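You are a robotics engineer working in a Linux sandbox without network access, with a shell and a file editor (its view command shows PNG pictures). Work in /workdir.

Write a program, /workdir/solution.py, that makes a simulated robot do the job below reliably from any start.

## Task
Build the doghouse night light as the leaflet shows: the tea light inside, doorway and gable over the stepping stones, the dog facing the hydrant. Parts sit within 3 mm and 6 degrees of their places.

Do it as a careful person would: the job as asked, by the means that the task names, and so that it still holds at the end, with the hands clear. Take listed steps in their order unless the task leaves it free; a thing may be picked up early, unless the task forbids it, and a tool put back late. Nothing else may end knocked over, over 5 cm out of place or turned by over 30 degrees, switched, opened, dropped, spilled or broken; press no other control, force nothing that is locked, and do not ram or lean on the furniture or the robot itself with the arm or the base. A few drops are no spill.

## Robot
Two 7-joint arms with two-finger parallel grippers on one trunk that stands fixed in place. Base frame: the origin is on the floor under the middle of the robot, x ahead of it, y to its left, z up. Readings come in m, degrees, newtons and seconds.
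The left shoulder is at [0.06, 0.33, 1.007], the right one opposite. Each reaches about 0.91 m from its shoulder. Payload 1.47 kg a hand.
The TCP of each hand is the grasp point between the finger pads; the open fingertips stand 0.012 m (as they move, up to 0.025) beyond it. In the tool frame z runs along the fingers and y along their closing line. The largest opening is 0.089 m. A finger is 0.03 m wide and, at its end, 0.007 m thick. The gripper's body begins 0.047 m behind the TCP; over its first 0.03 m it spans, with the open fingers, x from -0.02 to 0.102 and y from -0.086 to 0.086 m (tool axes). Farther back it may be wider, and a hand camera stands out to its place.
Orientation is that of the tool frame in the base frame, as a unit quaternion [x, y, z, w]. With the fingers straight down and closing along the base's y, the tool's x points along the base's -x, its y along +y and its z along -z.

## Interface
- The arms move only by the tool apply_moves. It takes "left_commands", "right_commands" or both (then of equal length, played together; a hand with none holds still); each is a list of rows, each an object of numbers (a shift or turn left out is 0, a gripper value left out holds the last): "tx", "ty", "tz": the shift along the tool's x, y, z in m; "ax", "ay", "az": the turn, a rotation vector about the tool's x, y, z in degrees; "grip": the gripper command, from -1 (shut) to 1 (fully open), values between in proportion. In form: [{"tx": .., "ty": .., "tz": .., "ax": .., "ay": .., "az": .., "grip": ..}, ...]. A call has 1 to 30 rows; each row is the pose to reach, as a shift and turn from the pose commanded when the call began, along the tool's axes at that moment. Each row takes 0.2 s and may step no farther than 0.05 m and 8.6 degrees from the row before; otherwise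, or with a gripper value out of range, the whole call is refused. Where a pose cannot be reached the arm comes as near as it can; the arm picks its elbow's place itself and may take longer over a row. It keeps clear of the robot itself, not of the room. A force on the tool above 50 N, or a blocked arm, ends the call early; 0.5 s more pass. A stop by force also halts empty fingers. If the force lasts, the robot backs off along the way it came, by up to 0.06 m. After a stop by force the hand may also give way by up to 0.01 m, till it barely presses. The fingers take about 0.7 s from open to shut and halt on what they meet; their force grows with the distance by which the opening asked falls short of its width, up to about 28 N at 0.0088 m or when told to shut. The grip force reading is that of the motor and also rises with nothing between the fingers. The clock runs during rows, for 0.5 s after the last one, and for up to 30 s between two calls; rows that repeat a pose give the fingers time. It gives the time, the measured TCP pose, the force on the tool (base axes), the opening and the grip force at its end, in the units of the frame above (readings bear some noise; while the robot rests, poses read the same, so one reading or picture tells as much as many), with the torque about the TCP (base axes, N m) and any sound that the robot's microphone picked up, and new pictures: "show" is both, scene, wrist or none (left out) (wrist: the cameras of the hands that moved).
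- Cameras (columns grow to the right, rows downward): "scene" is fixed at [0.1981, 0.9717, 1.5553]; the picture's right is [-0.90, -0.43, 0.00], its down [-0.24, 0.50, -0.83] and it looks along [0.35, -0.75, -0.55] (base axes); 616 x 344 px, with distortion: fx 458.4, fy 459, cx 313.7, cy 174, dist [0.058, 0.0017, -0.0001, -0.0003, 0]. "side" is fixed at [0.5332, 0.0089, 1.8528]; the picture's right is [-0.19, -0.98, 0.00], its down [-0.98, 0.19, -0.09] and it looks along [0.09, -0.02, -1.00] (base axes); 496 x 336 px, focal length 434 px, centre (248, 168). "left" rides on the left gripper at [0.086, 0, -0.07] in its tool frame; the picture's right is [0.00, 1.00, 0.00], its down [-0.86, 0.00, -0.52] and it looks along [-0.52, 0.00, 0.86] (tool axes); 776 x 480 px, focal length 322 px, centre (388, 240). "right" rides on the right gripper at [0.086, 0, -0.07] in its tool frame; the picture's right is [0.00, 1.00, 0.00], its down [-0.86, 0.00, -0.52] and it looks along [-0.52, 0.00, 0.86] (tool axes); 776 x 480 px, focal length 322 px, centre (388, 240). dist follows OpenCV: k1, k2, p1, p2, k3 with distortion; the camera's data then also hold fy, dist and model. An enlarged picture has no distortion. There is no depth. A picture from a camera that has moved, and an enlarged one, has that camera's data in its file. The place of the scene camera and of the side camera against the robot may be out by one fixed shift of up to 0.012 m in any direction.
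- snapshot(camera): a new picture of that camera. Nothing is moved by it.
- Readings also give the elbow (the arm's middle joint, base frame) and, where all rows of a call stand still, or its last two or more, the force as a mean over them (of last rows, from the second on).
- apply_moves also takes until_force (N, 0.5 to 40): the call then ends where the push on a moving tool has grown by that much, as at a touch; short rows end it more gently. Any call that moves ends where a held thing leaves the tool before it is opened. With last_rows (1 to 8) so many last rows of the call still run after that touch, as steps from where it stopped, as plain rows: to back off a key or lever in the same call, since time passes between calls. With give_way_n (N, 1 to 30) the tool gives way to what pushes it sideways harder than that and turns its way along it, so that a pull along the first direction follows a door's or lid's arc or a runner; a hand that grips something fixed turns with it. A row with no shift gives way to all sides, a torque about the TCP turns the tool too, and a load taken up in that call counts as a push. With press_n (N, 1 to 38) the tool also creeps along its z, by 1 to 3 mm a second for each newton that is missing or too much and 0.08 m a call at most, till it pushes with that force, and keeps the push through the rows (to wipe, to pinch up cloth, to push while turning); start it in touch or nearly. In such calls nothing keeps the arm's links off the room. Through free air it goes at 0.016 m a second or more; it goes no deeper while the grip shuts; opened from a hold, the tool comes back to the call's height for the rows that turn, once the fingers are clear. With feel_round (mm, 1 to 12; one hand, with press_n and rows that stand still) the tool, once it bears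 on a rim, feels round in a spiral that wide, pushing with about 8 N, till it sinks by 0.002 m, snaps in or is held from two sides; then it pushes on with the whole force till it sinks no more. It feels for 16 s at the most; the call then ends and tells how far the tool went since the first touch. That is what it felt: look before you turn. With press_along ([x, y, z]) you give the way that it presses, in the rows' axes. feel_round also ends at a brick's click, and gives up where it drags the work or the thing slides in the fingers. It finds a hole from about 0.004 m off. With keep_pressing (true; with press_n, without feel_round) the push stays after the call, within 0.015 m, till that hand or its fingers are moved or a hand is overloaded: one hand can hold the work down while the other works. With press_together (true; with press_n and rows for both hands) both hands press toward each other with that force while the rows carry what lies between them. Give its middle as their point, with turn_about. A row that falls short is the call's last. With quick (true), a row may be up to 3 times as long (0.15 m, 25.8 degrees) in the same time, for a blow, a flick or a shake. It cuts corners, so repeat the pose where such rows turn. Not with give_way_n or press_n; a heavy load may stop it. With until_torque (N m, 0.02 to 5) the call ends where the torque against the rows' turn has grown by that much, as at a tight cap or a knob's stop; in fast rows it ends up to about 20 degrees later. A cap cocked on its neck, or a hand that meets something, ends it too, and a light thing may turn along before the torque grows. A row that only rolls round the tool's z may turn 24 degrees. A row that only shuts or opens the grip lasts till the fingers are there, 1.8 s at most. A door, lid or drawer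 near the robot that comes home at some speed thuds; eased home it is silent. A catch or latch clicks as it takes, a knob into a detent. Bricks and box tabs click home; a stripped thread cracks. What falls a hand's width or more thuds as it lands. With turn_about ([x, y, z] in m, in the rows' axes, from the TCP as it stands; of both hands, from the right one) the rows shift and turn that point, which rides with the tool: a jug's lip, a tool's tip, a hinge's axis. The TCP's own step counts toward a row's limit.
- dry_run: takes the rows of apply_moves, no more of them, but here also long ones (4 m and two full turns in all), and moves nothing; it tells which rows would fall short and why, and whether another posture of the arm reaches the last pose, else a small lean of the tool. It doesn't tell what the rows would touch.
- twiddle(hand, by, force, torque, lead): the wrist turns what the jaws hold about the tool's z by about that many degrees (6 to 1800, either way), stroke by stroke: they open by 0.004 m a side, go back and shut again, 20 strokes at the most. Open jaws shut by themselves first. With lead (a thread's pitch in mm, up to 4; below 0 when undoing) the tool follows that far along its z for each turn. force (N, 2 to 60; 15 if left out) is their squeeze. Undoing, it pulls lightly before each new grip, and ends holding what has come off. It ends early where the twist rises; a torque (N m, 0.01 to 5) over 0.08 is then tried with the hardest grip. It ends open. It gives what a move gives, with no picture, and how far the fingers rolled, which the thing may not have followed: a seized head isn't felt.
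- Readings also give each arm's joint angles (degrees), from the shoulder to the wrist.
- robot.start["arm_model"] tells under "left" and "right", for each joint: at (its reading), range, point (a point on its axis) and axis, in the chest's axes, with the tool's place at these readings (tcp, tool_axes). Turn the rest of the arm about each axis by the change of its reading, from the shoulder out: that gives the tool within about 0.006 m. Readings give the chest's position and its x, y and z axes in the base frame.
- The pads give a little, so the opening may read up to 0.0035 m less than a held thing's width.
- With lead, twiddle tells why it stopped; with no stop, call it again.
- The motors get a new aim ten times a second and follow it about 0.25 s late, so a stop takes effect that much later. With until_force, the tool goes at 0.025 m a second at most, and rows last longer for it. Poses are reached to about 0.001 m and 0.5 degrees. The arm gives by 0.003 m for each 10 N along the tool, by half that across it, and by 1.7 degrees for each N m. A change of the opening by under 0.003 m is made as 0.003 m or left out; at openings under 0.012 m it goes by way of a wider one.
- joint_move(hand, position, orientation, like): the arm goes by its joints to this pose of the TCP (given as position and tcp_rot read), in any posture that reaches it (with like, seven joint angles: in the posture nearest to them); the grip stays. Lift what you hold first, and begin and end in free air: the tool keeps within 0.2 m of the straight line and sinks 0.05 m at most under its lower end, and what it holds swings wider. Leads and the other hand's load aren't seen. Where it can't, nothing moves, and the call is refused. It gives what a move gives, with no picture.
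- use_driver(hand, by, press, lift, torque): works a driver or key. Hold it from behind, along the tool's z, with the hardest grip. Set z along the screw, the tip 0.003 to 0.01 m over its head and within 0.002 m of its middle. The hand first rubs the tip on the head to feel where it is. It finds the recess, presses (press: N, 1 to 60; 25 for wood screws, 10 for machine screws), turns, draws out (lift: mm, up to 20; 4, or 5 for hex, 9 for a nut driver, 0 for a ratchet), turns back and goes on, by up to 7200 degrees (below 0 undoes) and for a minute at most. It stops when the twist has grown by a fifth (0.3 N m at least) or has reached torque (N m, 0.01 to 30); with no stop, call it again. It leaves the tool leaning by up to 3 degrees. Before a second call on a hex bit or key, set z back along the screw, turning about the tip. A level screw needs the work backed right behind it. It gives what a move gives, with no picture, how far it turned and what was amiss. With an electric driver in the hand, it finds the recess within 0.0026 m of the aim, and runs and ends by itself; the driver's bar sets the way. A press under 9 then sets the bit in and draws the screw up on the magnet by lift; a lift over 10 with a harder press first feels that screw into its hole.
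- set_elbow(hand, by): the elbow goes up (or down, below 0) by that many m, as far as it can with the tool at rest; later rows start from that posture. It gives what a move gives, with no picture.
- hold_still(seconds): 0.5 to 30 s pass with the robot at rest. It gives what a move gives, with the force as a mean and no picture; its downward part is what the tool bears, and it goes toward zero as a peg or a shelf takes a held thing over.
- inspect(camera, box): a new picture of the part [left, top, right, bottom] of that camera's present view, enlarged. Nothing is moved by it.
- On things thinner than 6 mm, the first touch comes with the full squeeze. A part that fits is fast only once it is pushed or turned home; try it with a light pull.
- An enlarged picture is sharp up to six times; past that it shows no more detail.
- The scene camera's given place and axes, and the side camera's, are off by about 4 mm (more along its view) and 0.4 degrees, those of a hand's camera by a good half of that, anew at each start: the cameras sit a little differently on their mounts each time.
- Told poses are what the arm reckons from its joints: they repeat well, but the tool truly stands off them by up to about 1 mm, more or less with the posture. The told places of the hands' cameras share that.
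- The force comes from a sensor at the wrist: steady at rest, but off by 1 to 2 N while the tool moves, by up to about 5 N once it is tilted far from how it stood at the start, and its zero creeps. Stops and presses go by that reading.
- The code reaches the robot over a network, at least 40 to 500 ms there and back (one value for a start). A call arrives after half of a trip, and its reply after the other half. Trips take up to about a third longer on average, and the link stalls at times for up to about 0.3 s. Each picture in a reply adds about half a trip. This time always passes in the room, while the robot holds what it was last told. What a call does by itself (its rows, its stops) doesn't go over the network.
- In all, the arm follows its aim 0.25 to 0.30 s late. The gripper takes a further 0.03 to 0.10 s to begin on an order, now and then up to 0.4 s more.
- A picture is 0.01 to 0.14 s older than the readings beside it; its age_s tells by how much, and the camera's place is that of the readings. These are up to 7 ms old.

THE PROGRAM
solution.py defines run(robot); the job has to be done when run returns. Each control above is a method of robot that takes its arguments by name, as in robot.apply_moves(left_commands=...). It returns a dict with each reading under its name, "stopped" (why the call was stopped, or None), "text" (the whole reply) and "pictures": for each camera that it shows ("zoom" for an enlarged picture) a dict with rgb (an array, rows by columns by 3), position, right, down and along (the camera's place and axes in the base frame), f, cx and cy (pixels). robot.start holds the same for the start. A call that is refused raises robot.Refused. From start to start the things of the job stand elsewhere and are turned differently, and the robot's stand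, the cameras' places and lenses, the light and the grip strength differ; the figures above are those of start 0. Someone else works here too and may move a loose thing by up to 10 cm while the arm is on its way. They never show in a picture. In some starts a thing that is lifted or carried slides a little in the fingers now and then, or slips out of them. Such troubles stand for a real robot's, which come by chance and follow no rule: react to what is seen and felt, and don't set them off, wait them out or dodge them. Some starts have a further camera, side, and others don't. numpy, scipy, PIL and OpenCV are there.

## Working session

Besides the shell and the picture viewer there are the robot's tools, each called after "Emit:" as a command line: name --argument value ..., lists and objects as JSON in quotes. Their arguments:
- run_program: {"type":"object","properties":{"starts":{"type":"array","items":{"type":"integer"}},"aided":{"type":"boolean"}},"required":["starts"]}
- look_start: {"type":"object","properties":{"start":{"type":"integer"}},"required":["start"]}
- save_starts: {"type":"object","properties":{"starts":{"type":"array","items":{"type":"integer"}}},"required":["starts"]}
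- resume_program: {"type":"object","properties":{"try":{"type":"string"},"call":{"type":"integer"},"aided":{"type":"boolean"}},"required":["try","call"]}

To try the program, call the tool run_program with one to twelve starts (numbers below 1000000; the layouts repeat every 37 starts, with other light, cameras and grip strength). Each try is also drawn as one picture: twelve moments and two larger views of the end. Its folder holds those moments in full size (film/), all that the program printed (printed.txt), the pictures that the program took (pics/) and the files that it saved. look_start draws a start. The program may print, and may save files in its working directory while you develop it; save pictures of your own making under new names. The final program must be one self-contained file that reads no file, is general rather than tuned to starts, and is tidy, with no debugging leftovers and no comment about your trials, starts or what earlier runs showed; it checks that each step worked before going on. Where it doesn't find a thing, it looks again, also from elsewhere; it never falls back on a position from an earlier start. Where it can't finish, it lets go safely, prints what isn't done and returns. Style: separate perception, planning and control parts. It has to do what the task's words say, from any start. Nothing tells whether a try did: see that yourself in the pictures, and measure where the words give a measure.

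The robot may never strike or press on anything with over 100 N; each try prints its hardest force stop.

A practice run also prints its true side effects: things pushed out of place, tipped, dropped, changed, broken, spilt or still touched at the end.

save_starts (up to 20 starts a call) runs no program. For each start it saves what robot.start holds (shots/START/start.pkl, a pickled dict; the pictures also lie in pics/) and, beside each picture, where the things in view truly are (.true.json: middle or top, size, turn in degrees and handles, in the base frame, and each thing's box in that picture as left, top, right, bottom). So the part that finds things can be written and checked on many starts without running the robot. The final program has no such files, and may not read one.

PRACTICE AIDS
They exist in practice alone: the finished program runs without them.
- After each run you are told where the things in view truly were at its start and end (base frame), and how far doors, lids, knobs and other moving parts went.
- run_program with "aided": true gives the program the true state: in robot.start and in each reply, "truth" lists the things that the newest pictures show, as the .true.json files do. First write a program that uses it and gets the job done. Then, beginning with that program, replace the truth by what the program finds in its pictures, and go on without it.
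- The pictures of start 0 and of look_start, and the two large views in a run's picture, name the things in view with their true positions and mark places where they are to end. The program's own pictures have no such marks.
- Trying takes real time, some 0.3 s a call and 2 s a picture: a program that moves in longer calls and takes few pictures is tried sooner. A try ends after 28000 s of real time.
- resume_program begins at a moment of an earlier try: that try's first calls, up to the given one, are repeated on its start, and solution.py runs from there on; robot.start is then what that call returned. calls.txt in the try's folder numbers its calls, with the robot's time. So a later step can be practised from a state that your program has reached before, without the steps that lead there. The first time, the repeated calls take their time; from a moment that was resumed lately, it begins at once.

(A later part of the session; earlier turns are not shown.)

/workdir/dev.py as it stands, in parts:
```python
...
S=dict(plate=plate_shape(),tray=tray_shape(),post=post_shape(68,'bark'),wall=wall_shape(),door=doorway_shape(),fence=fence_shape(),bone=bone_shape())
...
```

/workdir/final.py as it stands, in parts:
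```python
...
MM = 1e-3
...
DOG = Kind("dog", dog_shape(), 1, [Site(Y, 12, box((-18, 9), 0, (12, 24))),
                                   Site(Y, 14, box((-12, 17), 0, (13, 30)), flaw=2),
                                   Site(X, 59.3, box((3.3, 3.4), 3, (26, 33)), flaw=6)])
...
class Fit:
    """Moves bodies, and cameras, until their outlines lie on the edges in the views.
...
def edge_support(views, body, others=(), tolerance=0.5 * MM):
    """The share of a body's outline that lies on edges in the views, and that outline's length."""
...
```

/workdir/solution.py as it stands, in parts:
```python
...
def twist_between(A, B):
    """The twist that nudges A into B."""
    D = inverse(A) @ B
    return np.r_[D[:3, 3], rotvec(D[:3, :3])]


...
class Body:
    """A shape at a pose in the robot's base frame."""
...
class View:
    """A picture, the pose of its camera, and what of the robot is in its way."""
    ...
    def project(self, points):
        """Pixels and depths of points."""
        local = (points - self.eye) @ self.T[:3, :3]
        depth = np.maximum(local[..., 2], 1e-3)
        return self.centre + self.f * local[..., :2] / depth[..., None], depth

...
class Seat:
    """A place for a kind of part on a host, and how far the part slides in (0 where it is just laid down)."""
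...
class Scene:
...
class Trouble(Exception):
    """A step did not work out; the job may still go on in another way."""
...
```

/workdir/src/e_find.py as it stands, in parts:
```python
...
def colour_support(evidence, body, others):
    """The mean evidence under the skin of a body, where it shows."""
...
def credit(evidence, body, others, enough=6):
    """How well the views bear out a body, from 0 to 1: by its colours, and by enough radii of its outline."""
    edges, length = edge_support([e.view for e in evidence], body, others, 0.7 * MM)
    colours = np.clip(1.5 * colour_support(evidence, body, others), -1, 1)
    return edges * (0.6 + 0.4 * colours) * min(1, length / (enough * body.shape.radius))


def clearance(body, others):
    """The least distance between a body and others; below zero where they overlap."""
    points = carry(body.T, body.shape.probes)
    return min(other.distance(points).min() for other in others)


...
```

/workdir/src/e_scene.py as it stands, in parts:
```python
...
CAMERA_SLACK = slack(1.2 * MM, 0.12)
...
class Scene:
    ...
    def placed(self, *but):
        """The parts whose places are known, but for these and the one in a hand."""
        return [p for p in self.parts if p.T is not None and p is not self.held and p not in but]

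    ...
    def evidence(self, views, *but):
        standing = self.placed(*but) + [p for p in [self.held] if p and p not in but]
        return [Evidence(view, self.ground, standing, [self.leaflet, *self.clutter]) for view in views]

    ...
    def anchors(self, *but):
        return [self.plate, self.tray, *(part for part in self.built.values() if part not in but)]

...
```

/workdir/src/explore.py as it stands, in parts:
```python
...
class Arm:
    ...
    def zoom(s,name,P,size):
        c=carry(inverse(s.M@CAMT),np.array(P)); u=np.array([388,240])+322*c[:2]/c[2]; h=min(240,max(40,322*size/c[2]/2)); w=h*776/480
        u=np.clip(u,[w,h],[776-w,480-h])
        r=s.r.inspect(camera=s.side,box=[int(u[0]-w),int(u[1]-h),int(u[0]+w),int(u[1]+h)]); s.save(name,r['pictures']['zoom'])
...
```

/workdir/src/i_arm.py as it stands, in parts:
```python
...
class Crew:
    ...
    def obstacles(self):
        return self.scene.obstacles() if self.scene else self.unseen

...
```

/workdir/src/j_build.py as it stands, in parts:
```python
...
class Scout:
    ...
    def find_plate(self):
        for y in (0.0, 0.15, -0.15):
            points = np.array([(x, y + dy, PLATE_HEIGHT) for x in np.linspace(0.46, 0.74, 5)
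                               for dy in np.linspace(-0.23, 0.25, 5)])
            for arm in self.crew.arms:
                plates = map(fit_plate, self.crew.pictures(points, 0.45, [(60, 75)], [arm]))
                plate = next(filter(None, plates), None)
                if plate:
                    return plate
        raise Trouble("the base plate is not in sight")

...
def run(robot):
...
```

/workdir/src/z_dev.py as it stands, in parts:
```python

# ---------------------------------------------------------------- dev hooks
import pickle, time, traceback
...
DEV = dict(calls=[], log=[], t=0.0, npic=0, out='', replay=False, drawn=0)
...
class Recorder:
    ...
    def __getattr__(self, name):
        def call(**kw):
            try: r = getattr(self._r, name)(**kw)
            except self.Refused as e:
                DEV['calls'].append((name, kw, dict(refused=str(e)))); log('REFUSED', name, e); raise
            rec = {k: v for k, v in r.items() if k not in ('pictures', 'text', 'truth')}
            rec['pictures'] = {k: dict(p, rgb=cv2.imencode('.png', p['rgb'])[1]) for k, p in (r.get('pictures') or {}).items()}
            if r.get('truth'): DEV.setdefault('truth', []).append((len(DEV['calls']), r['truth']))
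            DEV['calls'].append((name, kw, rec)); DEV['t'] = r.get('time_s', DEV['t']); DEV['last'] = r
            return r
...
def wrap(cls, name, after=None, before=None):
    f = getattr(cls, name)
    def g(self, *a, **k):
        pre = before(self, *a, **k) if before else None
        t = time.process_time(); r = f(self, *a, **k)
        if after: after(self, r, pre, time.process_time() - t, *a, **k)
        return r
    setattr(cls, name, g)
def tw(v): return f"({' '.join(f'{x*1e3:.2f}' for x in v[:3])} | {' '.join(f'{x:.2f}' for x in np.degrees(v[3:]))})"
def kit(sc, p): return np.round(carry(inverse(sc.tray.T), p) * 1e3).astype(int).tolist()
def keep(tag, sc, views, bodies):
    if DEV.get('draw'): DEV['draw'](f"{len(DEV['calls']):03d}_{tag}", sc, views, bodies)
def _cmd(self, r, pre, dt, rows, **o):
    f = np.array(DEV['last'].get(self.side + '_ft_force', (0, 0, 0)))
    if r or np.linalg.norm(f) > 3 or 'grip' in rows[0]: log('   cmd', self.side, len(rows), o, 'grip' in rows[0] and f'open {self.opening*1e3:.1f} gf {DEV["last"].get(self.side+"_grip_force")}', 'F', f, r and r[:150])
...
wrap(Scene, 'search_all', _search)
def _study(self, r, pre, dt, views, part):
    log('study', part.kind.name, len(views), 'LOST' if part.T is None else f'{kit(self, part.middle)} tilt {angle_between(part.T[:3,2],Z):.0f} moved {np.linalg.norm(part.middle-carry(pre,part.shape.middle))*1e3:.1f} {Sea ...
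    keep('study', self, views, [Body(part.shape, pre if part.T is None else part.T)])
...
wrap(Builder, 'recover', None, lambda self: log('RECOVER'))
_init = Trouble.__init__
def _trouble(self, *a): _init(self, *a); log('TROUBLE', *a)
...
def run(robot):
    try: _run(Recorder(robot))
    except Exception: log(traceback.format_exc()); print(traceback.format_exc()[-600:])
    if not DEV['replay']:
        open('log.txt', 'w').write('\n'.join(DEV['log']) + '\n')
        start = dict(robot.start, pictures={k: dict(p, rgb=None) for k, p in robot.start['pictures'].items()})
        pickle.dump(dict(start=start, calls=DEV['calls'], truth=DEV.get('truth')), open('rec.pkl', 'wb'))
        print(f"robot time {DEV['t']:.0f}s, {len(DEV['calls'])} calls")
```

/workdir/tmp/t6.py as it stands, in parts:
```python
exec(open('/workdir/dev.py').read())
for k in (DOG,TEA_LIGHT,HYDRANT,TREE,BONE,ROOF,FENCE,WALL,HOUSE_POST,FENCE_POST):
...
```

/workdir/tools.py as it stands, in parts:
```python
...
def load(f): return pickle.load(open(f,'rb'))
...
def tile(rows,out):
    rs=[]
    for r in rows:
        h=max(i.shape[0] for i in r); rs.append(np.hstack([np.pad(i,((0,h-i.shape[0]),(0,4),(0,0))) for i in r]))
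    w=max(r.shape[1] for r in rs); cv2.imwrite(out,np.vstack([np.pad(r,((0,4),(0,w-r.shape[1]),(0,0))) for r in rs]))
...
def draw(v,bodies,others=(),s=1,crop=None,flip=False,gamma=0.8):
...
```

Emit:
run_program --starts '[1]'

```text
start 1: the program ran to its end; ended at 3306 s after 1230 calls; force stops 0; side effects: none; picture: runs/013_start1/film.png
truly, at the start (base frame, m): house post middle [0.745, -0.09, 0.794], turned -90.0 degrees; house post middle [0.745, -0.14, 0.794], turned -90.0 degrees; house post middle [0.745, -0.19, 0.794], turned -90.0 degrees; house post middle [0.745, -0.24, 0.794], turned -90.0 degrees; fence post middle [0.619, -0.26, 0.776], turned -147.0 degrees; fence post middle [0.807, -0.35, 0.765], turned 12.0 degrees; window wall middle [0.74, 0.255, 0.785], turned -90.0 degrees; window wall middle [0.74, 0.35, 0.785], turned -90.0 degrees; window wall middle [0.74, 0.445, 0.785], turned -90.0 degrees; doorway wall middle [0.655, 0.255, 0.785], turned -90.0 degrees; picket fence middle [0.655, 0.35, 0.77], turned -90.0 degrees; picket fence middle [0.655, 0.445, 0.77], turned -90.0 degrees; picket fence middle [0.565, 0.255, 0.77], turned -90.0 degrees; wooden dog middle [0.491, 0.151, 0.775], turned -46.0 degrees; bone sign middle [0.565, 0.445, 0.772], turned -90.0 degrees; doghouse roof middle [0.641, -0.149, 0.781], turned -29.0 degrees
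truly, at the end (base frame, m): house post middle [0.685, 0.145, 0.797], turned -89.0 degrees; house post middle [0.61, 0.145, 0.797], turned -91.0 degrees; house post middle [0.685, 0.07, 0.797], turned -90.0 degrees; house post middle [0.61, 0.07, 0.797], turned -90.0 degrees; fence post middle [0.685, -0.005, 0.782], turned -89.0 degrees; fence post middle [0.61, -0.005, 0.782], turned 90.0 degrees; window wall middle [0.685, 0.107, 0.803], turned -90.0 degrees; window wall middle [0.647, 0.145, 0.803], turned -1.0 degrees; window wall middle [0.648, 0.069, 0.803], turned 180.0 degrees; doorway wall middle [0.609, 0.107, 0.803], turned -90.0 degrees; picket fence middle [0.61, 0.032, 0.788], turned -90.0 degrees; picket fence middle [0.647, -0.006, 0.788], turned -1.0 degrees; picket fence middle [0.685, 0.032, 0.788], turned -90.0 degrees; wooden dog middle [0.575, 0.043, 0.784], turned -90.0 degrees; bone sign middle [0.647, 0.107, 0.894], turned -90.0 degrees; doghouse roof middle [0.647, 0.107, 0.86], turned -90.0 degrees
tea light: something is not where it was
picket fence: stopped in row 7 (left hand): the held thing left the tool; the commanded pose is now the measured one
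dog: it does not sit right
dog: no way to get one to its place
dog: no way to get one to its place
dog: no way to get one to its place
dog: no way to get one to its place
dog: no way to get one to its place
dog: no way to get one to its place
dog: no way to get one to its place
dog: no way to get one to its place
dog: no way to get one to its place
Not in place: dog, hydrant
robot time 3306s, 1230 calls
```

```bash
cd /workdir; cut -c1-260 runs/013_start1/log.txt | head -150
```

```text
[3 12s]    sweep left off 0.7mm 0.3deg dq 53 [ -4. -18.  45. 117.  -9.  53.  47.]
[7 21s]    sweep left off 1.2mm 0.3deg dq 33 [-30.  13. -32. 101.  55.  92. -83.]
[9 26s]    sweep left off 1.7mm 0.3deg dq 13 [ 32.  26. -14.  77. -25.  83. -16.]
[25 67s]    sweep right off 1.0mm 0.1deg dq 25 [-11.  32. -24.  53.  25. 101.  72.]
[27 72s]    sweep right off 2.0mm 0.3deg dq 32 [ 53.  67. -33.  32. -21. 108. 109.]
[28 72s] calibrate {'right': ('(0.85 -1.00 2.83 | -0.10 -0.18 0.10)', array([-0.05,  0.02, -0.19], dtype=float32)), 'left': ('(2.18 -0.50 -0.67 | -0.04 -0.07 0.12)', array([-0.03,  0.02, -0.07], dtype=float32))} plate [647.22 107.49 771.78] tray (2.53 -2.44 0.
[28 72s] search 17s [('roof', ([-9, -253, 10], 1, np.float64(0.66))), ('tea light', ([-104, -446, 0], 0, np.float64(0.94))), ('tree', ([121, -99, -3], 90, np.float64(0.71))), ('hydrant', ([-23, -488, -6], 0, np.float64(0.72))), ('dog', ([-159, 46, 4], 1, np.fl
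[29 104s]    sweep right off 0.7mm 0.5deg dq 30 [ 38.  52. -31.  68.  -3.  94. 104.]
[32 110s] study tea light 2 [-104, -446, 0] tilt 1 moved 0.4 2deg credit 0.92
[36 120s] study fence post 2 [-31, -365, 5] tilt 0 moved 0.3 0deg credit 0.86
[40 131s] study fence post 2 [157, -455, -6] tilt 0 moved 0.2 1deg credit 0.78
[44 142s] study roof 2 [-9, -254, 10] tilt 0 moved 0.5 1deg credit 0.79
[48 153s] study tree 2 [121, -99, -3] tilt 90 moved 0.0 0deg credit 0.85
[52 163s] study dog 2 [-159, 46, 4] tilt 1 moved 0.2 1deg credit 0.72
[55 172s]    park right
[56 177s]    sweep left off 1.6mm 0.2deg dq 2 [ 54.  56.  -0.  60. -42.  31. -72.]
[57 177s] study hydrant 2 [-23, -488, -7] tilt 0 moved 0.2 2deg credit 0.82
[57 177s] TAKE tea light right at [-104, -446, 0] w38 lean 16/15 cost 7.7 -> seat [-3, 2, -6]
[58 182s]    cmd right 1 {} open 52.1 gf 0.0 F [-0.1  0.5 -0.2] None
[60 189s]    sweep left off 1.6mm 0.4deg dq 26 [  6. -31. -22. 137. -15.  58.  12.]
[60 189s]    park left
[62 193s]   review [('tea light', 'GONE')] cam (0.80 -0.54 -0.44 | -0.01 -0.01 -0.02)
[62 193s] TROUBLE something is not where it was
[62 193s] RECOVER
[67 208s]    park right
[68 215s]    sweep left off 3.5mm 0.3deg dq 23 [ 51.  26.  21.  94. -59.  45.  10.]
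[69 215s] search 1s [('tea light', ([-45, -436, 0], 1, np.float64(0.92)))]
[73 224s] study tea light 2 [-45, -436, 0] tilt 1 moved 0.2 1deg credit 0.92
[73 224s] TAKE tea light right at [-45, -436, 0] w38 lean 16/15 cost 7.4 -> seat [-3, 2, -6]
[74 232s]    sweep left off 1.9mm 0.3deg dq 15 [ -5. -30. -12. 137.  -9.  57.   7.]
[74 232s]    park left
[76 235s]   review [('tea light', '(0.06 0.68 0.87 | -0.73 -0.30 0.08) 0.95'), ('fence post', '(-0.57 0.27 1.53 | 0.12 -0.19 0.04) 0.83'), ('hydrant', '(-0.18 -0.05 0.48 | -0.12 -0.04 0.15) 0.80')] cam (0.64 -0.29 -0.38 | 0.06 0.03 -0.08)
[79 242s]    cmd right 1 {} open 36.5 gf 23.3 F [-0.2 -0.4  0.2] None
[81 250s]    sweep right off 1.7mm 0.4deg dq 1 [ 34.  59.   1.  54.  13.  60. 118.]
[84 254s]   held True d (-0.49 -1.09 -1.12 | -0.95 0.32 0.26) credit 0.79 cams ['(0.18 -1.11 0.27 | 0.10 -0.01 -0.04)', '(1.44 0.09 -0.79 | 0.06 -0.07 0.05)'] 0.1s
[86 258s]    cmd right 10 {'until_force': 4.0} False F [-0.3  0.1  0.7] stopped in row 10 (right hand): the force on the tool changed by as much as was asked; the commanded pose now lies on the row's line, as far along as 
[90 265s]   held True d (0.33 0.32 -0.23 | 0.88 -0.45 -0.45) credit 0.79 cams ['(0.16 -1.29 0.30 | 0.09 -0.02 -0.04)', '(2.09 0.17 0.33 | -0.01 -0.09 0.04)'] 0.1s
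[92 270s]    cmd right 10 {'until_force': 6.0} False F [-2.  -1.6  5. ] None
[93 271s]    cmd right 1 {} open 52.1 gf 0.1 F [-0.1 -0.1  0. ] None
[96 274s]   seated True arm said (-0.65 -0.37 0.91 | -0.49 -0.03 0.11) seen (-0.60 -0.34 1.82 | 1.30 0.18 0.49) credit 0.90
[96 274s] TAKE house post right at [95, -195, 23] w18 lean 30/30 cost 4.4 -> seat [35, 40, 0]
[97 277s]    cmd right 1 {} open 31.9 gf 0.2 F [-0.2  0.2 -0.1] None
[98 280s]    sweep right off 2.1mm 0.5deg dq 5 [ 5. 53.  7. 58. 26. 67. 89.]
[99 280s]   review [('house post', '(0.00 0.00 0.00 | 0.00 0.00 0.00) 0.66'), ('house post', '(-0.00 0.24 -0.54 | -0.02 0.23 -0.19) 0.82'), ('roof', '(0.00 0.00 0.00 | 0.00 0.00 0.00) 0.26')] cam (-0.13 -1.43 -0.03 | 0.05 0.01 0.08)
[102 286s]    cmd right 1 {} open 17.9 gf 22.8 F [-0.2  0.   0.5] None
[104 293s]    sweep left off 2.2mm 0.5deg dq 10 [-10. -29.  -8. 137.  -6.  58.   5.]
[104 293s]    park left
[108 301s]   held True d (1.05 0.36 0.03 | -0.33 -0.22 -0.18) credit 0.80 cams ['(0.24 -1.23 0.67 | 0.09 0.00 -0.02)', '(1.23 -0.55 -0.63 | 0.02 -0.01 0.05)'] 0.2s
[110 307s]    cmd right 13 {'until_force': 4.0} False F [-0.8 -0.2  3. ] None
[111 308s]    cmd right 1 {} open 32.3 gf 0.1 F [0.  0.1 0.2] None
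[114 311s]   seated True arm said (0.77 0.16 -1.50 | 0.14 -0.15 0.08) seen (0.15 0.87 -0.23 | -0.10 -0.02 1.06) credit 0.85
[114 311s] TAKE house post right at [95, -245, 22] w18 lean 15/15 cost 2.8 -> seat [-40, 40, 0]
[116 316s]   review [('house post', '(-0.05 0.92 0.01 | -0.91 -0.13 0.28) 0.92'), ('house post', '(-0.10 1.41 -0.60 | -0.55 0.24 -0.27) 0.84'), ('roof', '(0.87 -1.19 1.65 | -0.83 0.71 -0.35) 0.95')] cam (0.30 0.11 1.65 | -0.01 -0.00 -0.00)
[119 322s]    cmd right 1 {} open 17.9 gf 23.2 F [-0.3  0.3  0.3] None
[121 328s]    park left
[125 336s]   held True d (0.41 1.08 0.33 | 1.11 0.57 -0.36) credit 0.81 cams ['(0.65 -0.96 0.59 | 0.12 -0.09 -0.12)', '(1.09 0.08 -0.52 | 0.07 -0.03 0.09)'] 0.2s
[128 343s]    cmd right 1 {} open 32.3 gf 0.2 F [-0.4  0.3  0.2] None
[131 346s]   seated True arm said (0.36 0.46 -1.93 | -0.14 0.03 -0.08) seen (0.08 0.16 -0.10 | 0.06 0.02 0.09) credit 0.77
[131 346s] TAKE house post right at [95, -293, 22] w18 lean 14/15 cost 3.0 -> seat [35, -35, 0]
[133 352s]   review [('house post', '(0.07 -0.06 -0.37 | 0.39 0.01 0.10) 0.82'), ('house post', '(0.03 0.48 -0.65 | -0.08 0.28 -0.22) 0.86')] cam (-0.37 -1.11 0.15 | -0.07 0.12 0.10)
[136 357s]    cmd right 1 {} open 17.9 gf 23.0 F [0.  0.3 0.5] None
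[141 367s]   held True d (0.51 -1.21 0.61 | 0.62 0.00 0.11) credit 0.80 cams ['(0.37 -1.09 0.39 | 0.08 -0.04 -0.05)', '(1.29 0.48 -0.37 | 0.12 0.01 0.04)'] 0.2s
[143 373s]    cmd right 13 {'until_force': 4.0} False F [-0.3  0.2  0.1] stopped in row 10 (right hand): the force on the tool changed by as much as was asked; the commanded pose now lies on the row's line, as far along as 
[148 385s]   held True d (-0.10 0.75 0.19 | -0.11 0.09 -0.00) credit 0.61 cams ['(0.40 -1.10 0.11 | 0.08 -0.02 -0.05)', '(-0.13 0.55 -0.96 | -0.19 0.43 0.03)'] 0.2s
[150 391s]    cmd right 13 {'until_force': 6.0} False F [-0.8  0.7  3.3] None
[151 392s]    cmd right 1 {} open 32.3 gf 0.0 F [-0.2  0.5  0.3] None
[154 394s]   seated True arm said (0.18 0.16 -1.63 | -0.21 0.23 -0.12) seen (-0.01 0.10 0.04 | 0.04 -0.01 -0.73) credit 0.64
[154 394s] TAKE house post right at [95, -344, 22] w18 lean 0/0 cost 2.2 -> seat [-40, -35, 0]
[156 399s]   review [('house post', '(-0.11 0.04 -0.45 | -0.30 -0.04 -0.04) 0.91')] cam (0.28 -0.71 -0.09 | 0.08 0.06 0.05)
[159 405s]    cmd right 1 {} open 17.9 gf 23.0 F [0.  0.3 0.5] None
[162 416s]    sweep left off 1.9mm 0.6deg dq 15 [ -5. -30. -13. 137.  -9.  57.   6.]
[162 416s]    park left
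[163 421s]    sweep right off 2.9mm 0.5deg dq 7 [ 40.  49.  -7.  61.   5.  70. 124.]
[164 426s]    sweep left off 2.2mm 0.5deg dq 14 [  3.  26. -13. 105.  54.  76. -89.]
[166 426s]   held True d (0.37 -0.74 0.76 | 0.33 0.15 -0.50) credit 0.79 cams ['(0.32 -0.78 0.19 | 0.11 -0.07 -0.10)', '(1.11 -0.35 -0.71 | 0.03 -0.05 0.06)'] 0.3s
[168 431s]    cmd right 13 {'until_force': 4.0} False F [-0.5  0.2 -0.1] stopped in row 9 (right hand): the force on the tool changed by as much as was asked; the commanded pose now lies on the row's line, as far along as t
[171 447s]    sweep left off 0.4mm 0.1deg dq 29 [  39.   11.   27.  134.  -84.   71. -136.]
[173 447s]   held True d (-0.42 0.08 -0.77 | -0.07 -0.11 0.06) credit 0.63 cams ['(0.45 -0.83 0.26 | 0.10 -0.08 -0.10)', '(2.33 0.13 -1.58 | 0.18 0.14 -0.03)'] 0.2s
[176 454s]    cmd right 1 {} open 32.3 gf 0.1 F [-0.2  0.3  0.1] None
[179 457s]   seated True arm said (-0.07 0.31 -2.47 | 0.14 -0.03 -0.26) seen (0.12 0.00 -0.71 | 0.09 -0.01 0.07) credit 0.77
[179 457s] TAKE window wall left at [90, 150, 14] w5 lean 0/0 cost 2.5 -> seat [35, 2, 0]
[180 459s]    cmd left 1 {} open 18.6 gf 0.0 F [ 0.1 -0.3 -0.1] None
[184 473s]   review [('window wall', '(0.14 -0.13 -0.21 | -0.08 -0.26 -0.08) 0.95')] cam (0.45 0.58 0.55 | -0.07 0.02 -0.07)
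[187 479s]    cmd left 1 {} open 5.3 gf 21.7 F [-1.  -0.4  0.4] None
[189 487s]    sweep right off 1.8mm 0.3deg dq 23 [  4. -31. -19. 137. -14.  59.  11.]
[189 487s]    park right
[191 497s]    sweep right off 1.9mm 0.3deg dq 22 [  44.   36.   21.  106. -103.   76.   96.]
[193 497s]   held True d (0.55 -0.38 -1.09 | 0.13 -0.05 -0.08) credit 0.55 cams ['(0.61 0.97 -0.04 | 0.02 -0.03 -0.09)', '(-0.27 -0.96 0.12 | -0.03 0.03 -0.08)'] 1.4s
[196 510s]    cmd left 11 {'until_force': 4.0} False F [ 0.3 -0.3  1.2] stopped in row 11 (left hand): the force on the tool changed by as much as was asked; the commanded pose now lies on the row's line, as far along as t
[197 512s]    cmd left 1 {} open 18.6 gf 0.1 F [ 0.2 -0.3  0.6] None
[200 514s]   seated True arm said (-0.72 0.24 -0.12 | 0.22 0.07 0.11) seen (-0.71 0.12 0.44 | -0.28 0.12 0.01) credit 0.94
[200 514s] TAKE window wall left at [90, 245, 14] w5 lean 0/0 cost 2.4 -> seat [-3, 40, 0]
[202 519s]   review [('window wall', '(0.03 -0.24 -0.42 | -0.20 -0.25 -0.08) 0.97')] cam (0.54 0.10 0.47 | -0.04 -0.01 -0.04)
[205 525s]    cmd left 1 {} open 5.3 gf 21.9 F [-1.2 -0.2  1. ] None
[209 533s]   held True d (-3.24 -0.18 -4.11 | 0.03 4.05 -0.08) credit 0.74 cams ['(0.03 -0.14 -0.30 | 0.03 0.02 0.04)', '(0.01 -1.24 0.12 | -0.07 -0.02 -0.11)'] 0.3s
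[212 536s]   held True d (-0.28 0.06 -0.22 | -0.08 0.95 0.01) credit 0.77 cams ['(-0.14 -0.09 -0.36 | 0.02 0.01 0.03)', '(-0.13 -1.09 0.14 | -0.05 -0.00 -0.11)'] 0.3s
[215 548s]    cmd left 11 {'until_force': 4.0} False F [-0.1  0.   0.7] stopped in row 11 (left hand): the force on the tool changed by as much as was asked; the commanded pose now lies on the row's line, as far along as t
[216 549s]    cmd left 1 {} open 18.6 gf 0.0 F [-0.3 -0.2  0.6] None
[219 552s]   seated True arm said (0.18 -0.07 0.61 | -0.36 -0.01 -0.64) seen (0.67 0.89 0.22 | 0.60 -0.37 -0.68) credit 0.87
[219 552s] TAKE window wall left at [90, 340, 15] w5 lean 0/0 cost 2.5 -> seat [-3, -35, 0]
[220 558s]    sweep left off 0.8mm 0.3deg dq 28 [  5.  55. -28.  56.  23.  74.  71.]
[221 558s]   review [('window wall', '(-0.38 0.06 -0.70 | 0.25 -0.46 -0.11) 0.96')] cam (1.11 -1.04 -0.02 | -0.00 -0.02 -0.02)
[224 564s]    cmd left 1 {} open 5.3 gf 21.8 F [2.  0.2 0.8] None
[226 572s]    park right
[228 583s]    sweep right off 1.6mm 0.4deg dq 6 [ 15.   1.   8. 122.  43.  33. 110.]
[230 583s]   held True d (0.52 0.36 -11.11 | 0.27 0.07 -0.27) credit 0.61 cams ['(-0.37 -0.20 -0.48 | 0.03 0.06 0.01)', '(0.50 -0.46 -0.29 | 0.04 -0.09 -0.02)'] 1.0s
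[233 595s]    cmd left 11 {'until_force': 4.0} False F [-0.3 -0.3  1.4] stopped in row 11 (left hand): the force on the tool changed by as much as was asked; the commanded pose now lies on the row's line, as far along as t
[234 596s]    cmd left 1 {} open 18.6 gf 0.0 F [-0.3 -0.3  0.7] None
[237 599s]   seated True arm said (0.46 -0.65 0.45 | 0.17 0.15 -0.16) seen (0.24 0.03 0.20 | 0.44 -0.11 0.34) credit 0.65
[237 599s] TAKE doorway wall left at [5, 150, 14] w5 lean 0/0 cost 2.1 -> seat [-40, 2, 0]
[238 605s]    sweep left off 0.9mm 0.3deg dq 30 [ 31.  34. -30.  92.  20.  59.  86.]
[239 605s]   review [('doorway wall', '(0.17 0.12 -0.17 | 0.08 -0.54 -0.13) 0.98')] cam (0.76 -1.53 -0.36 | -0.13 0.07 0.03)
[242 611s]    cmd left 1 {} open 5.3 gf 21.1 F [2.4 0.2 0.9] None
[244 617s]    sweep left off 1.1mm 0.2deg dq 29 [ 46.  29. -29.  89.  15.  66. 104.]
[246 617s]   held True d (0.53 0.87 0.09 | 0.04 0.18 -0.18) credit 0.95 cams ['(0.33 -0.68 -0.79 | -0.02 0.12 0.04)', '(0.53 -0.71 -0.00 | 0.02 -0.09 -0.03)'] 0.3s
[249 630s]    cmd left 11 {'until_force': 4.0} False F [-0.2  0.   1.1] stopped in row 11 (left hand): the force on the tool changed by as much as was asked; the commanded pose now lies on the row's line, as far along as t
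[250 631s]    cmd left 1 {} open 18.6 gf 0.0 F [-0.2 -0.1  0.9] None
[253 634s]   seated True arm said (-0.06 0.20 0.57 | 0.31 -0.11 -0.01) seen (-0.54 0.48 0.16 | -0.09 -0.46 0.23) credit 0.78
[253 634s] TAKE fence post right at [-31, -364, 7] w18 lean 0/0 cost 2.8 -> seat [35, -110, 0]
[255 639s]   review [('fence post', '(-0.35 -0.07 -1.25 | 0.07 2.09 -0.26) 0.91'), ('roof', '(-0.16 -0.05 -1.65 | -0.85 -0.64 0.22) 0.93')] cam (0.28 -0.40 0.30 | 0.03 0.03 -0.02)
[258 645s]    cmd right 1 {} open 17.9 gf 22.9 F [-0.3  0.8  0.2] None
[260 652s]    sweep left off 1.5mm 0.4deg dq 41 [ 21. -36. -33. 136. -24.  61.  20.]
[260 652s]    park left
[262 661s]    sweep left off 2.3mm 0.6deg dq 6 [ 31.  -3.   6. 139. -87.  23.  68.]
[264 661s]   held True d (0.46 -0.73 -0.90 | -0.34 -1.74 -0.20) credit 0.82 cams ['(0.34 -0.49 0.21 | 0.12 -0.04 -0.11)', '(-0.92 -0.91 -0.77 | -0.00 -0.08 -0.09)'] 0.2s
[267 668s]    cmd right 1 {} open 32.3 gf 0.0 F [0.  0.8 0.1] None
[270 671s]   seated True arm said (0.23 0.15 -1.61 | 0.22 0.21 0.28) seen (0.67 0.07 -0.26 | 0.07 0.06 0.37) credit 0.82
[270 671s] TAKE fence post right at [157, -455, -6] w18 lean 15/15 cost 3.2 -> seat [-40, -110, 0]
[271 676s]    sweep right off 1.7mm 0.2deg dq 12 [-11.  50.  13.  70.  -9.  47. -11.]
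[272 676s]   review [('fence post', '(0.14 1.00 -0.79 | 0.58 -0.50 -0.08) 0.82')] cam (-0.53 0.28 4.30 | 0.02 0.08 -0.03)
[275 682s]    cmd right 1 {} open 17.9 gf 23.4 F [-0.1  0.9  0. ] None
[277 689s]    sweep left off 3.2mm 0.4deg dq 38 [ 18. -35. -31. 137. -23.  60.  19.]
[277 689s]    park left
[278 694s]    sweep right off 1.6mm 0.5deg dq 35 [ -2.  41.  37.  92. -13.  48. -56.]
[281 699s]   held True d (-0.49 1.73 -3.54 | -0.82 -0.47 0.06) credit 0.76 cams ['(-0.49 -1.29 -0.33 | -0.01 -0.03 -0.08)', '(0.81 0.37 -0.62 | -0.08 0.17 -0.05)'] 0.2s
[283 705s]    cmd right 13 {'until_force': 4.0} False F [-1.1  0.3  3.4] None
[284 706s]    cmd right 1 {} open 32.3 gf 0.0 F [-0.1  0.7  0.1] None
[287 709s]   seated True arm said (-0.38 0.02 -1.41 | -0.21 0.10 -0.22) seen (0.03 -0.28 -0.19 | -0.03 0.01 0.31) credit 0.67
[287 709s] TAKE picket fence left at [-85, 150, -1] w5 lean 0/0 cost 2.8 -> seat [35, -73, 0]
[288 713s]    sweep left off 1.4mm 0.5deg dq 30 [ 36.  19. -30. 117.  13.  47.  90.]
[289 713s]   review [('picket fence', '(0.08 0.03 -0.28 | 0.13 -0.19 -0.07) 0.95')] cam (0.95 -0.86 -0.46 | 0.06 0.02 -0.01)
[292 719s]    cmd left 1 {} open 5.3 gf 21.7 F [ 1.7 -1.   1.2] None
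[294 727s]    park right
[298 736s]   held True d (0.51 0.87 0.33 | -0.18 -0.13 -0.28) credit 0.68 cams ['(0.56 -0.82 -0.72 | -0.05 0.09 -0.00)', '(-0.11 -0.55 0.47 | 0.06 0.00 -0.01)'] 0.3s
[301 748s]    cmd left 11 {'until_force': 4.0} False F [-0.3 -0.1  1.1] stopped in row 11 (left hand): the force on the tool changed by as much as was asked; the commanded pose now lies on the row's line, as far along as t
[302 749s]    cmd left 1 {} open 18.6 gf 0.0 F [-0.5 -0.1  0.7] None
[305 752s]   seated True arm said (-0.29 -0.49 0.19 | -0.30 0.02 0.15) seen (-0.27 -0.38 -0.04 | -0.26 0.06 0.36) credit 0.97
[305 752s] TAKE picket fence left at [5, 245, -1] w5 lean 0/0 cost 2.6 -> seat [-40, -73, 0]
[306 758s]    sweep left off 1.9mm 0.2deg dq 23 [ 17.  34. -23.  93.  16.  56.  78.]
[307 758s]   review [('picket fence', '(-0.18 0.03 0.05 | 0.41 -0.12 -0.07) 0.93')] cam (0.57 -0.92 0.38 | -0.09 0.09 0.01)
```

View /workdir/runs/013_start1/film.png

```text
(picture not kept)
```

```bash
cd /workdir; sed -n 151,260p runs/013_start1/log.txt | grep -v "sweep\|park\| open " | cut -c1-250; ls -la runs/013_start1; stat -c '%y %n' runs/013_start1/solution.py runs/013_start1/log.txt solution.py runs/013_start1/pics/000_left.png
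```

```text
[311 765s]    cmd left 10 {'until_force': 15} False F [-0.6  0.2  0.8] stopped in row 7 (left hand): the held thing left the tool; the commanded pose is now the measured one
[311 765s] TROUBLE stopped in row 7 (left hand): the held thing left the tool; the commanded pose is now the measured one
[311 765s] RECOVER
[317 778s] search 1s [('picket fence', ([5, 245, -1], 1, np.float64(0.8)))]
[321 788s] study picket fence 2 [5, 245, -1] tilt 1 moved 0.4 2deg credit 0.86
[321 788s] TAKE picket fence left at [5, 245, -1] w5 lean 1/0 cost 2.4 -> seat [-40, -73, 0]
[324 794s]   review [('picket fence', '(0.13 -0.21 -0.24 | -0.36 0.28 0.17) 0.97')] cam (0.45 0.35 0.70 | -0.07 -0.01 -0.02)
[333 816s]   held True d (0.06 -0.46 -0.16 | 0.04 -1.17 -0.08) credit 0.63 cams ['(0.72 0.66 -0.00 | -0.01 -0.07 -0.10)', '(0.60 0.37 -0.21 | 0.05 -0.21 0.03)'] 0.4s
[336 828s]    cmd left 11 {'until_force': 4.0} False F [-0.6  0.2  1.4] stopped in row 11 (left hand): the force on the tool changed by as much as was asked; the commanded pose now lies on the row's line, as far along as t
[340 832s]   seated True arm said (-0.35 0.20 0.31 | 0.33 -0.19 -0.22) seen (-0.81 0.04 0.06 | -0.43 0.19 -0.24) credit 0.62
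[340 832s] TAKE picket fence left at [5, 340, -1] w5 lean 0/0 cost 3.1 -> seat [-3, -110, 0]
[342 838s]   review [('picket fence', '(-0.02 -0.41 -0.29 | -0.76 -0.07 0.18) 0.97')] cam (0.51 0.40 0.75 | -0.06 -0.03 -0.05)
[351 862s]   held True d (1.75 -0.15 0.34 | -0.17 -0.62 0.46) credit 0.77 cams ['(-0.24 -0.02 -0.94 | 0.08 0.07 0.01)', '(0.66 -0.46 0.25 | 0.05 -0.01 -0.07)'] 0.4s
[353 871s]    cmd left 26 {'until_force': 4.0} False F [-0.4  0.3  1.2] stopped in row 26 (left hand): the force on the tool changed by as much as was asked; the commanded pose now lies on the row's line, as far along as t
[357 875s]   seated True arm said (0.23 0.30 0.60 | 0.28 -0.09 -0.00) seen (0.30 0.38 -0.10 | -0.22 -0.10 -0.39) credit 0.84
[357 875s] TAKE roof right at [-9, -255, 10] w16 lean 13/15 cost 3.9 -> seat [-3, 2, 68]
[361 889s]   review [('roof', '(-1.50 -0.03 1.34 | 0.31 -0.37 -0.60) 0.86')] cam (-2.14 -0.95 -0.19 | 0.10 0.15 0.08)
[369 906s]   held True d (1.29 1.54 -2.20 | 1.12 -0.41 -0.01) credit 0.72 cams ['(-0.07 -1.25 0.88 | -0.01 0.01 0.05)', '(0.53 -0.00 -0.56 | -0.09 0.09 0.06)'] 0.3s
[375 916s]   seated True arm said (0.93 -0.54 -1.79 | -0.28 -0.34 -0.20) seen (0.14 -1.16 -0.48 | -0.32 -0.45 -0.18) credit 0.78
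[375 916s] TAKE bone sign left at [-85, 340, 1] w12 lean 0/1 cost 2.5 -> seat [-3, 3, 119]
[378 922s]   review [('bone sign', '(-0.61 0.11 -0.44 | -0.29 0.34 -0.32) 0.84')] cam (0.89 -0.91 0.24 | -0.01 0.02 -0.00)
[387 944s]   held True d (1.12 1.14 1.90 | -0.36 -0.44 -0.44) credit 0.75 cams ['(0.59 -1.09 -0.56 | -0.06 0.11 0.04)', '(-1.26 -0.16 -0.11 | 0.07 0.13 0.04)'] 0.4s
[389 951s]    cmd left 13 {'until_force': 4.0} False F [-0.2 -0.3  1.5] stopped in row 13 (left hand): the force on the tool changed by as much as was asked; the commanded pose now lies on the row's line, as far along as t
[393 955s]   seated True arm said (-0.25 -0.25 1.08 | 0.01 -0.24 0.14) seen (-0.58 -0.48 0.34 | -0.12 -0.66 0.24) credit 0.86
[393 955s] TAKE tree right at [121, -99, -3] w34 lean 30/60 cost 11.8 -> seat [-3, -79, 0]
[396 962s]   review [('tree', '(0.05 2.55 0.02 | -0.21 0.54 0.32) 0.83')] cam (-0.42 -0.68 0.70 | -0.05 0.03 0.02)
[405 981s]   held True d (0.74 0.63 -0.11 | 0.30 -0.94 1.07) credit 0.55 cams ['(0.39 -1.12 -0.28 | 0.02 -0.05 -0.06)', '(-0.45 -0.30 -0.64 | -0.05 0.18 0.05)'] 2.3s
[407 990s]    cmd right 13 {'until_force': 4.0} False F [0.7 0.4 1.1] stopped in row 13 (right hand): the force on the tool changed by as much as was asked; the commanded pose now lies on the row's line, as far along as 
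[411 993s]   seated True arm said (-0.23 0.03 0.27 | -0.13 -0.15 -0.02) seen (0.27 0.86 0.59 | 1.39 -0.70 1.33) credit 0.42
[411 993s] TAKE dog right at [-159, 46, 4] w14 lean 14/15 cost 4.5 -> seat [-75, -60, 0]
[415 1007s]   review [('dog', '(-0.17 0.38 1.04 | 0.27 1.01 -0.38) 0.71')] cam (0.03 -1.37 0.55 | 0.06 -0.06 0.02)
[423 1023s]   held True d (0.01 0.36 -2.02 | 0.41 0.14 -0.21) credit 0.57 cams ['(0.38 -0.76 0.16 | 0.06 -0.03 0.02)', '(0.65 0.90 0.01 | 0.28 0.03 0.16)'] 1.5s
[425 1030s]    cmd right 13 {'until_force': 4.0} False F [0.1 0.4 0.5] stopped in row 13 (right hand): the force on the tool changed by as much as was asked; the commanded pose now lies on the row's line, as far along as 
[429 1034s]   seated False arm said (-0.75 0.33 1.16 | 0.44 0.26 -0.11) seen (-1.37 -0.58 2.07 | -1.14 0.57 0.08) credit 0.69
[429 1034s] TROUBLE it does not sit right
[429 1034s] RECOVER
[434 1049s] study dog 2 LOST
[440 1065s] search 2s [('dog', False)]
[464 1124s]   review [('hydrant', '(0.17 0.12 -0.36 | 0.27 0.01 0.23) 0.71')] cam (-0.90 -0.54 0.36 | 0.06 0.00 -0.04)
[464 1124s] search 8s [('dog', False)]
[470 1148s] search 3s [('dog', False)]
[494 1210s]   review [('hydrant', '(0.03 0.00 0.17 | 0.05 -0.02 0.35) 0.69')] cam (-0.86 -0.42 -0.03 | 0.05 0.02 -0.06)
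[494 1210s] search 9s [('dog', False)]
[494 1210s] TROUBLE no way to get one to its place
[494 1210s] RECOVER
[500 1233s] search 2s [('dog', False)]
[524 1292s]   review [('hydrant', '(0.01 0.00 -0.20 | 0.06 -0.06 0.38) 0.70')] cam (-0.96 -0.31 0.06 | 0.06 0.01 -0.05)
[524 1292s] search 8s [('dog', False)]
[530 1315s] search 2s [('dog', False)]
total 249572
drwxr-xr-x  4 agent agent      4096 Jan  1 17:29 .
drwxr-xr-x 24 agent agent      4096 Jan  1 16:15 ..
-rw-r--r--  1 agent agent     28313 Jan  1  1970 calls.txt
drwxr-xr-x  2 agent agent      4096 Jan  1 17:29 film
-rw-r--r--  1 agent agent   1669950 Jan  1  1970 film.png
-rw-r--r--  1 agent agent     50891 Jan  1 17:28 log.txt
drwxr-xr-x  2 agent agent     36864 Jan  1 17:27 pics
-rw-r--r--  1 agent agent       565 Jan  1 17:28 printed.txt
-rw-r--r--  1 agent agent 253626520 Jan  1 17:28 rec.pkl
-rw-r--r--  1 agent agent    117015 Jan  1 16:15 solution.py
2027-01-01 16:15:55.465792844 +0000 runs/013_start1/solution.py
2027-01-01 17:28:14.368264676 +0000 runs/013_start1/log.txt
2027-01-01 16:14:48.909924499 +0000 solution.py
1970-01-01 00:00:00.000000000 +0000 runs/013_start1/pics/000_left.png
```

```bash
cd /workdir; python3 - <<'EOF'
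p='/workdir/src/z_dev.py'; s=open(p).read()
s=s.replace("rec['pictures'] = {k: dict(p, rgb=cv2.imencode('.png', p['rgb'])[1]) for k, p in (r.get('pictures') or {}).items()}",
"rec['pictures'] = {k: dict(p, rgb=None) for k, p in (r.get('pictures') or {}).items()}; DEV['npic'] += len(rec['pictures'])")
i=s.index("def keep("); j=s.index("def _cmd(")
s=s[:i]+'''def keep(tag, sc, views, bodies): pass
def _cu(self, v, pre, dt, *a, **k):
    v.info = dict(n=DEV['npic'] - 1, call=len(DEV['calls']), f=v.f, cx=v.centre[0] + .5, cy=v.centre[1] + .5, side=self.side, tool=self.told, opening=self.opening, q=self.q, mount=self.mount)
wrap(Arm, 'close_up', _cu)
def snapper(name):
    def before(sc, views, *a):
        def enc(x):
            if isinstance(x, Part): return ('part', sc.parts.index(x))
            if isinstance(x, Seat): return ('seat', (sc.seats + sc.racks).index(x)) if x in sc.seats + sc.racks else ('place', sc.parts.index(sc.held), x.local)
            if isinstance(x, list): return ('list', [enc(y) for y in x])
            if isinstance(x, np.ndarray) and x.size > 100: return ('points', x.min(0), x.max(0))
            return ('raw', x if isinstance(x, np.ndarray) else None)
        def scr(b):
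            k = next((k for k in SHAPES if SHAPES[k] is b.shape), None); return (k, b.T)
        DEV.setdefault('snaps', []).append(dict(tag=name, call=len(DEV['calls']), args=[enc(x) for x in a], plate=sc.plate.T, tray=sc.tray.T, leaflet=sc.leaflet.T if sc.leaflet.shape.radius < .26 and len(sc.leaflet.shape.colours) == 2 else None,
            parts=[(p.T, p.studied, p.last_seen) for p in sc.parts], held=sc.held and sc.parts.index(sc.held), built={sc.seats.index(s): sc.parts.index(p) for s, p in sc.built.items()},
            views=[dict(v.info, T=v.T, told=v.told, cast=v.cast, screens=[scr(b) for b in v.screens]) for v in views]))
    wrap(Scene, name, None, before)
SHAPES = {}
_hs = _hand_shape
def _hand_shape(*k): SHAPES[k] = _hs(*k); return SHAPES[k]
'''+s[j:]
s=s.replace("_init = Trouble.__init__","for _n in ('calibrate', 'search_all', 'study', 'review', 'locate_held', 'check_seated'): snapper(_n)\n_init = Trouble.__init__")
s=s.replace("truth=DEV.get('truth'))","truth=DEV.get('truth'), snaps=DEV.get('snaps'))")
s=s.replace("def _study(self, r, pre, dt, views, part):","def _study(self, r, pre, dt, views, part, *a):")
open(p,'w').write(s)
EOF
cat > replay.py <<'EOF'
import sys,pickle,glob,cv2,numpy as np
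run_dir=sys.argv[1]; upto=int(sys.argv[2]) if len(sys.argv)>2 else 10**9
src=open(run_dir+'/solution.py').read(); src=src[:src.index('# ---------------------------------------------------------------- dev hooks')]
exec(src+open('/workdir/src/z_dev.py').read())
rec=pickle.load(open(run_dir+'/rec.pkl','rb')); files=sorted(glob.glob(run_dir+'/pics/*zoom.png'),key=lambda f:int(f.split('/')[-1].split('_')[0]))
class Done(BaseException): pass
class Fake:
    class Refused(Exception): pass
    start=rec['start']; i=0; n=0
    def __getattr__(s,name):
        def call(**kw):
            if s.i>=min(upto,len(rec['calls'])): raise Done
            nm,k,r=rec['calls'][s.i]; s.i+=1; assert nm==name,(s.i,nm,name)
            if 'refused' in r: raise s.Refused(r['refused'])
            r=dict(r); pics={}
            for key,p in r['pictures'].items(): pics[key]=dict(p,rgb=cv2.imread(files[s.n])[:,:,::-1].copy()); s.n+=1
            r['pictures']=pics; return r
        return call
DEV['replay']=True
try: run(Fake())
except Done: pass
pickle.dump(dict(start=rec['start'],calls=DEV['calls'],snaps=DEV.get('snaps')),open(run_dir+'/rec2.pkl','wb'))
EOF
cat >> dev.py <<'EOF'
exec(open('/workdir/src/j_build.py').read())
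def tw(v): return f"({' '.join(f'{x*1e3:.2f}' for x in v[:3])} | {' '.join(f'{x:.2f}' for x in np.degrees(v[3:]))})"
def off_seat(seat, T): return min((twist_between(seat.T @ S_, T) for S_ in seat.kind.symmetries), key=lambda t: np.linalg.norm(t[3:]))
class Run:
    def __init__(s,name):
        s.dir=sorted(glob.glob(f'/workdir/runs/{name}*'))[-1] if not os.path.isdir(f'/workdir/runs/{name}') else f'/workdir/runs/{name}'
        s.rec=load(s.dir+('/rec2.pkl' if os.path.exists(s.dir+'/rec2.pkl') else '/rec.pkl')); s.snaps=s.rec['snaps']
        s.files=sorted(glob.glob(s.dir+'/pics/*zoom.png'),key=lambda f:int(f.split('/')[-1].split('_')[0]))
    def find(s,call,tag=None): return next(x for x in s.snaps if x['call']==call and tag in(None,x['tag']))
    def view(s,v):
        w=View(dict(v,rgb=cv2.imread(s.files[v['n']])[:,:,::-1].copy()),v['told'],v['side'],[Body(_hand_shape(*k),T) for k,T in v['screens'] if k],v['cast']); w.T=v['T']; w.info=v; return w
    def restore(s,x,tag=None):
        if not isinstance(x,dict): x=s.find(x,tag)
        sc=Scene(Body(S['plate'],x['plate'])); sc.tray.T=sc.table.T=x['tray']
        if x['leaflet'] is not None: sc.leaflet=Body(S['leaflet'],x['leaflet'])
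        for p,(T,st,ls) in zip(sc.parts,x['parts']): p.T,p.studied,p.last_seen=T,st,ls
        sc.held=None if x['held'] is None else sc.parts[x['held']]; sc.built={sc.seats[a]:sc.parts[b] for a,b in x['built'].items()}
        def dec(a):
            return {'part':lambda:sc.parts[a[1]],'seat':lambda:(sc.seats+sc.racks)[a[1]],'place':lambda:Seat(sc.parts[a[1]].kind,sc.tray,a[2],0.0),'list':lambda:[dec(b) for b in a[1]],'points':lambda:a[1:],'raw':lambda:a[1]}[a[0]]()
        return sc,[s.view(v) for v in x['views']],[dec(a) for a in x['args']]
def crop(v,b,bodies,others,size=300,k=1.25):
    s=size/2/(b.shape.radius*k*v.f/v.project(b.middle)[1]); s=min(s,4); p=(v.project(b.middle)[0]*s).astype(int); h=size//2
    im=np.pad(draw(v,bodies,others,s=s),((h,h),(h,h),(0,0))); p=np.clip(p,0,np.array(im.shape[1::-1])-size); return im[p[1]:p[1]+size,p[0]:p[0]+size]
EOF
ls runs/013_start1/pics/*zoom.png | wc -l; python3 -c "
import pickle;r=pickle.load(open('/workdir/runs/013_start1/rec.pkl','rb'));print(sum(1 for c in r['calls'] if c[0]=='inspect'), r['calls'][3][2].keys())"; time python3 replay.py runs/013_start1 441 | tail -4 | cut -c1-200
```

```text
529
529 dict_keys(['stopped', '2.11 times; it has an f, cx and cy of its own', 'pictures'])
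[430 1041s]    park right
[434 1049s] study dog 2 LOST
[437 1060s]    sweep right off 1.6mm 0.3deg dq 20 [ 10.  41. -19.  73.  58.  96. -87.]
[440 1065s] search 4s [('dog', False)]
real	1m48.257s
user	2m7.878s
sys	0m1.305s
```

```bash
cd /workdir; cat > tmp/t7.py <<'EOF'
exec(open('/workdir/dev.py').read())
r=Run('013'); row=[]
for c,tag in((429,'check_seated'),(434,'study'),(440,'search_all')):
    sc,vs,a=r.restore(c,tag); dog=next(p for p in sc.parts if p.kind is DOG); seat=next(s for s in sc.seats if s.kind is DOG)
    dog.T=seat.T; sc.built[seat]=dog
    Fit(vs,{},sc.anchors(dog),sc.placed(),view_slack=CAMERA_SLACK).run((3,2,1,.6))
    for v in vs: row.append(crop(v,dog,[dog,*sc.anchors(dog)],[],400))
    print(c,sc.credit(vs,dog),edge_support(vs,dog,sc.obstacles(dog),.7*MM),colour_support(sc.evidence(vs,dog),dog,sc.obstacles(dog)),clearance(dog,sc.obstacles(dog)))
tile([row[:4],row[4:]],'tmp/v.png')
EOF
python3 tmp/t7.py
```

```text
429 0.6091957364372766 (np.float64(0.6091957364372766), np.float64(0.4330263100406537)) 0.6786571491556218 -0.00824999999999998
434 0.5888237845990788 (np.float64(0.6201213337620549), np.float64(0.4849610774916806)) 0.5825499316047689 -0.00824999999999998
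440 0.497756197466423 (np.float64(0.5135677124729664), np.float64(0.7591765717386628)) 0.6153540074575994 -0.00824999999999998
```

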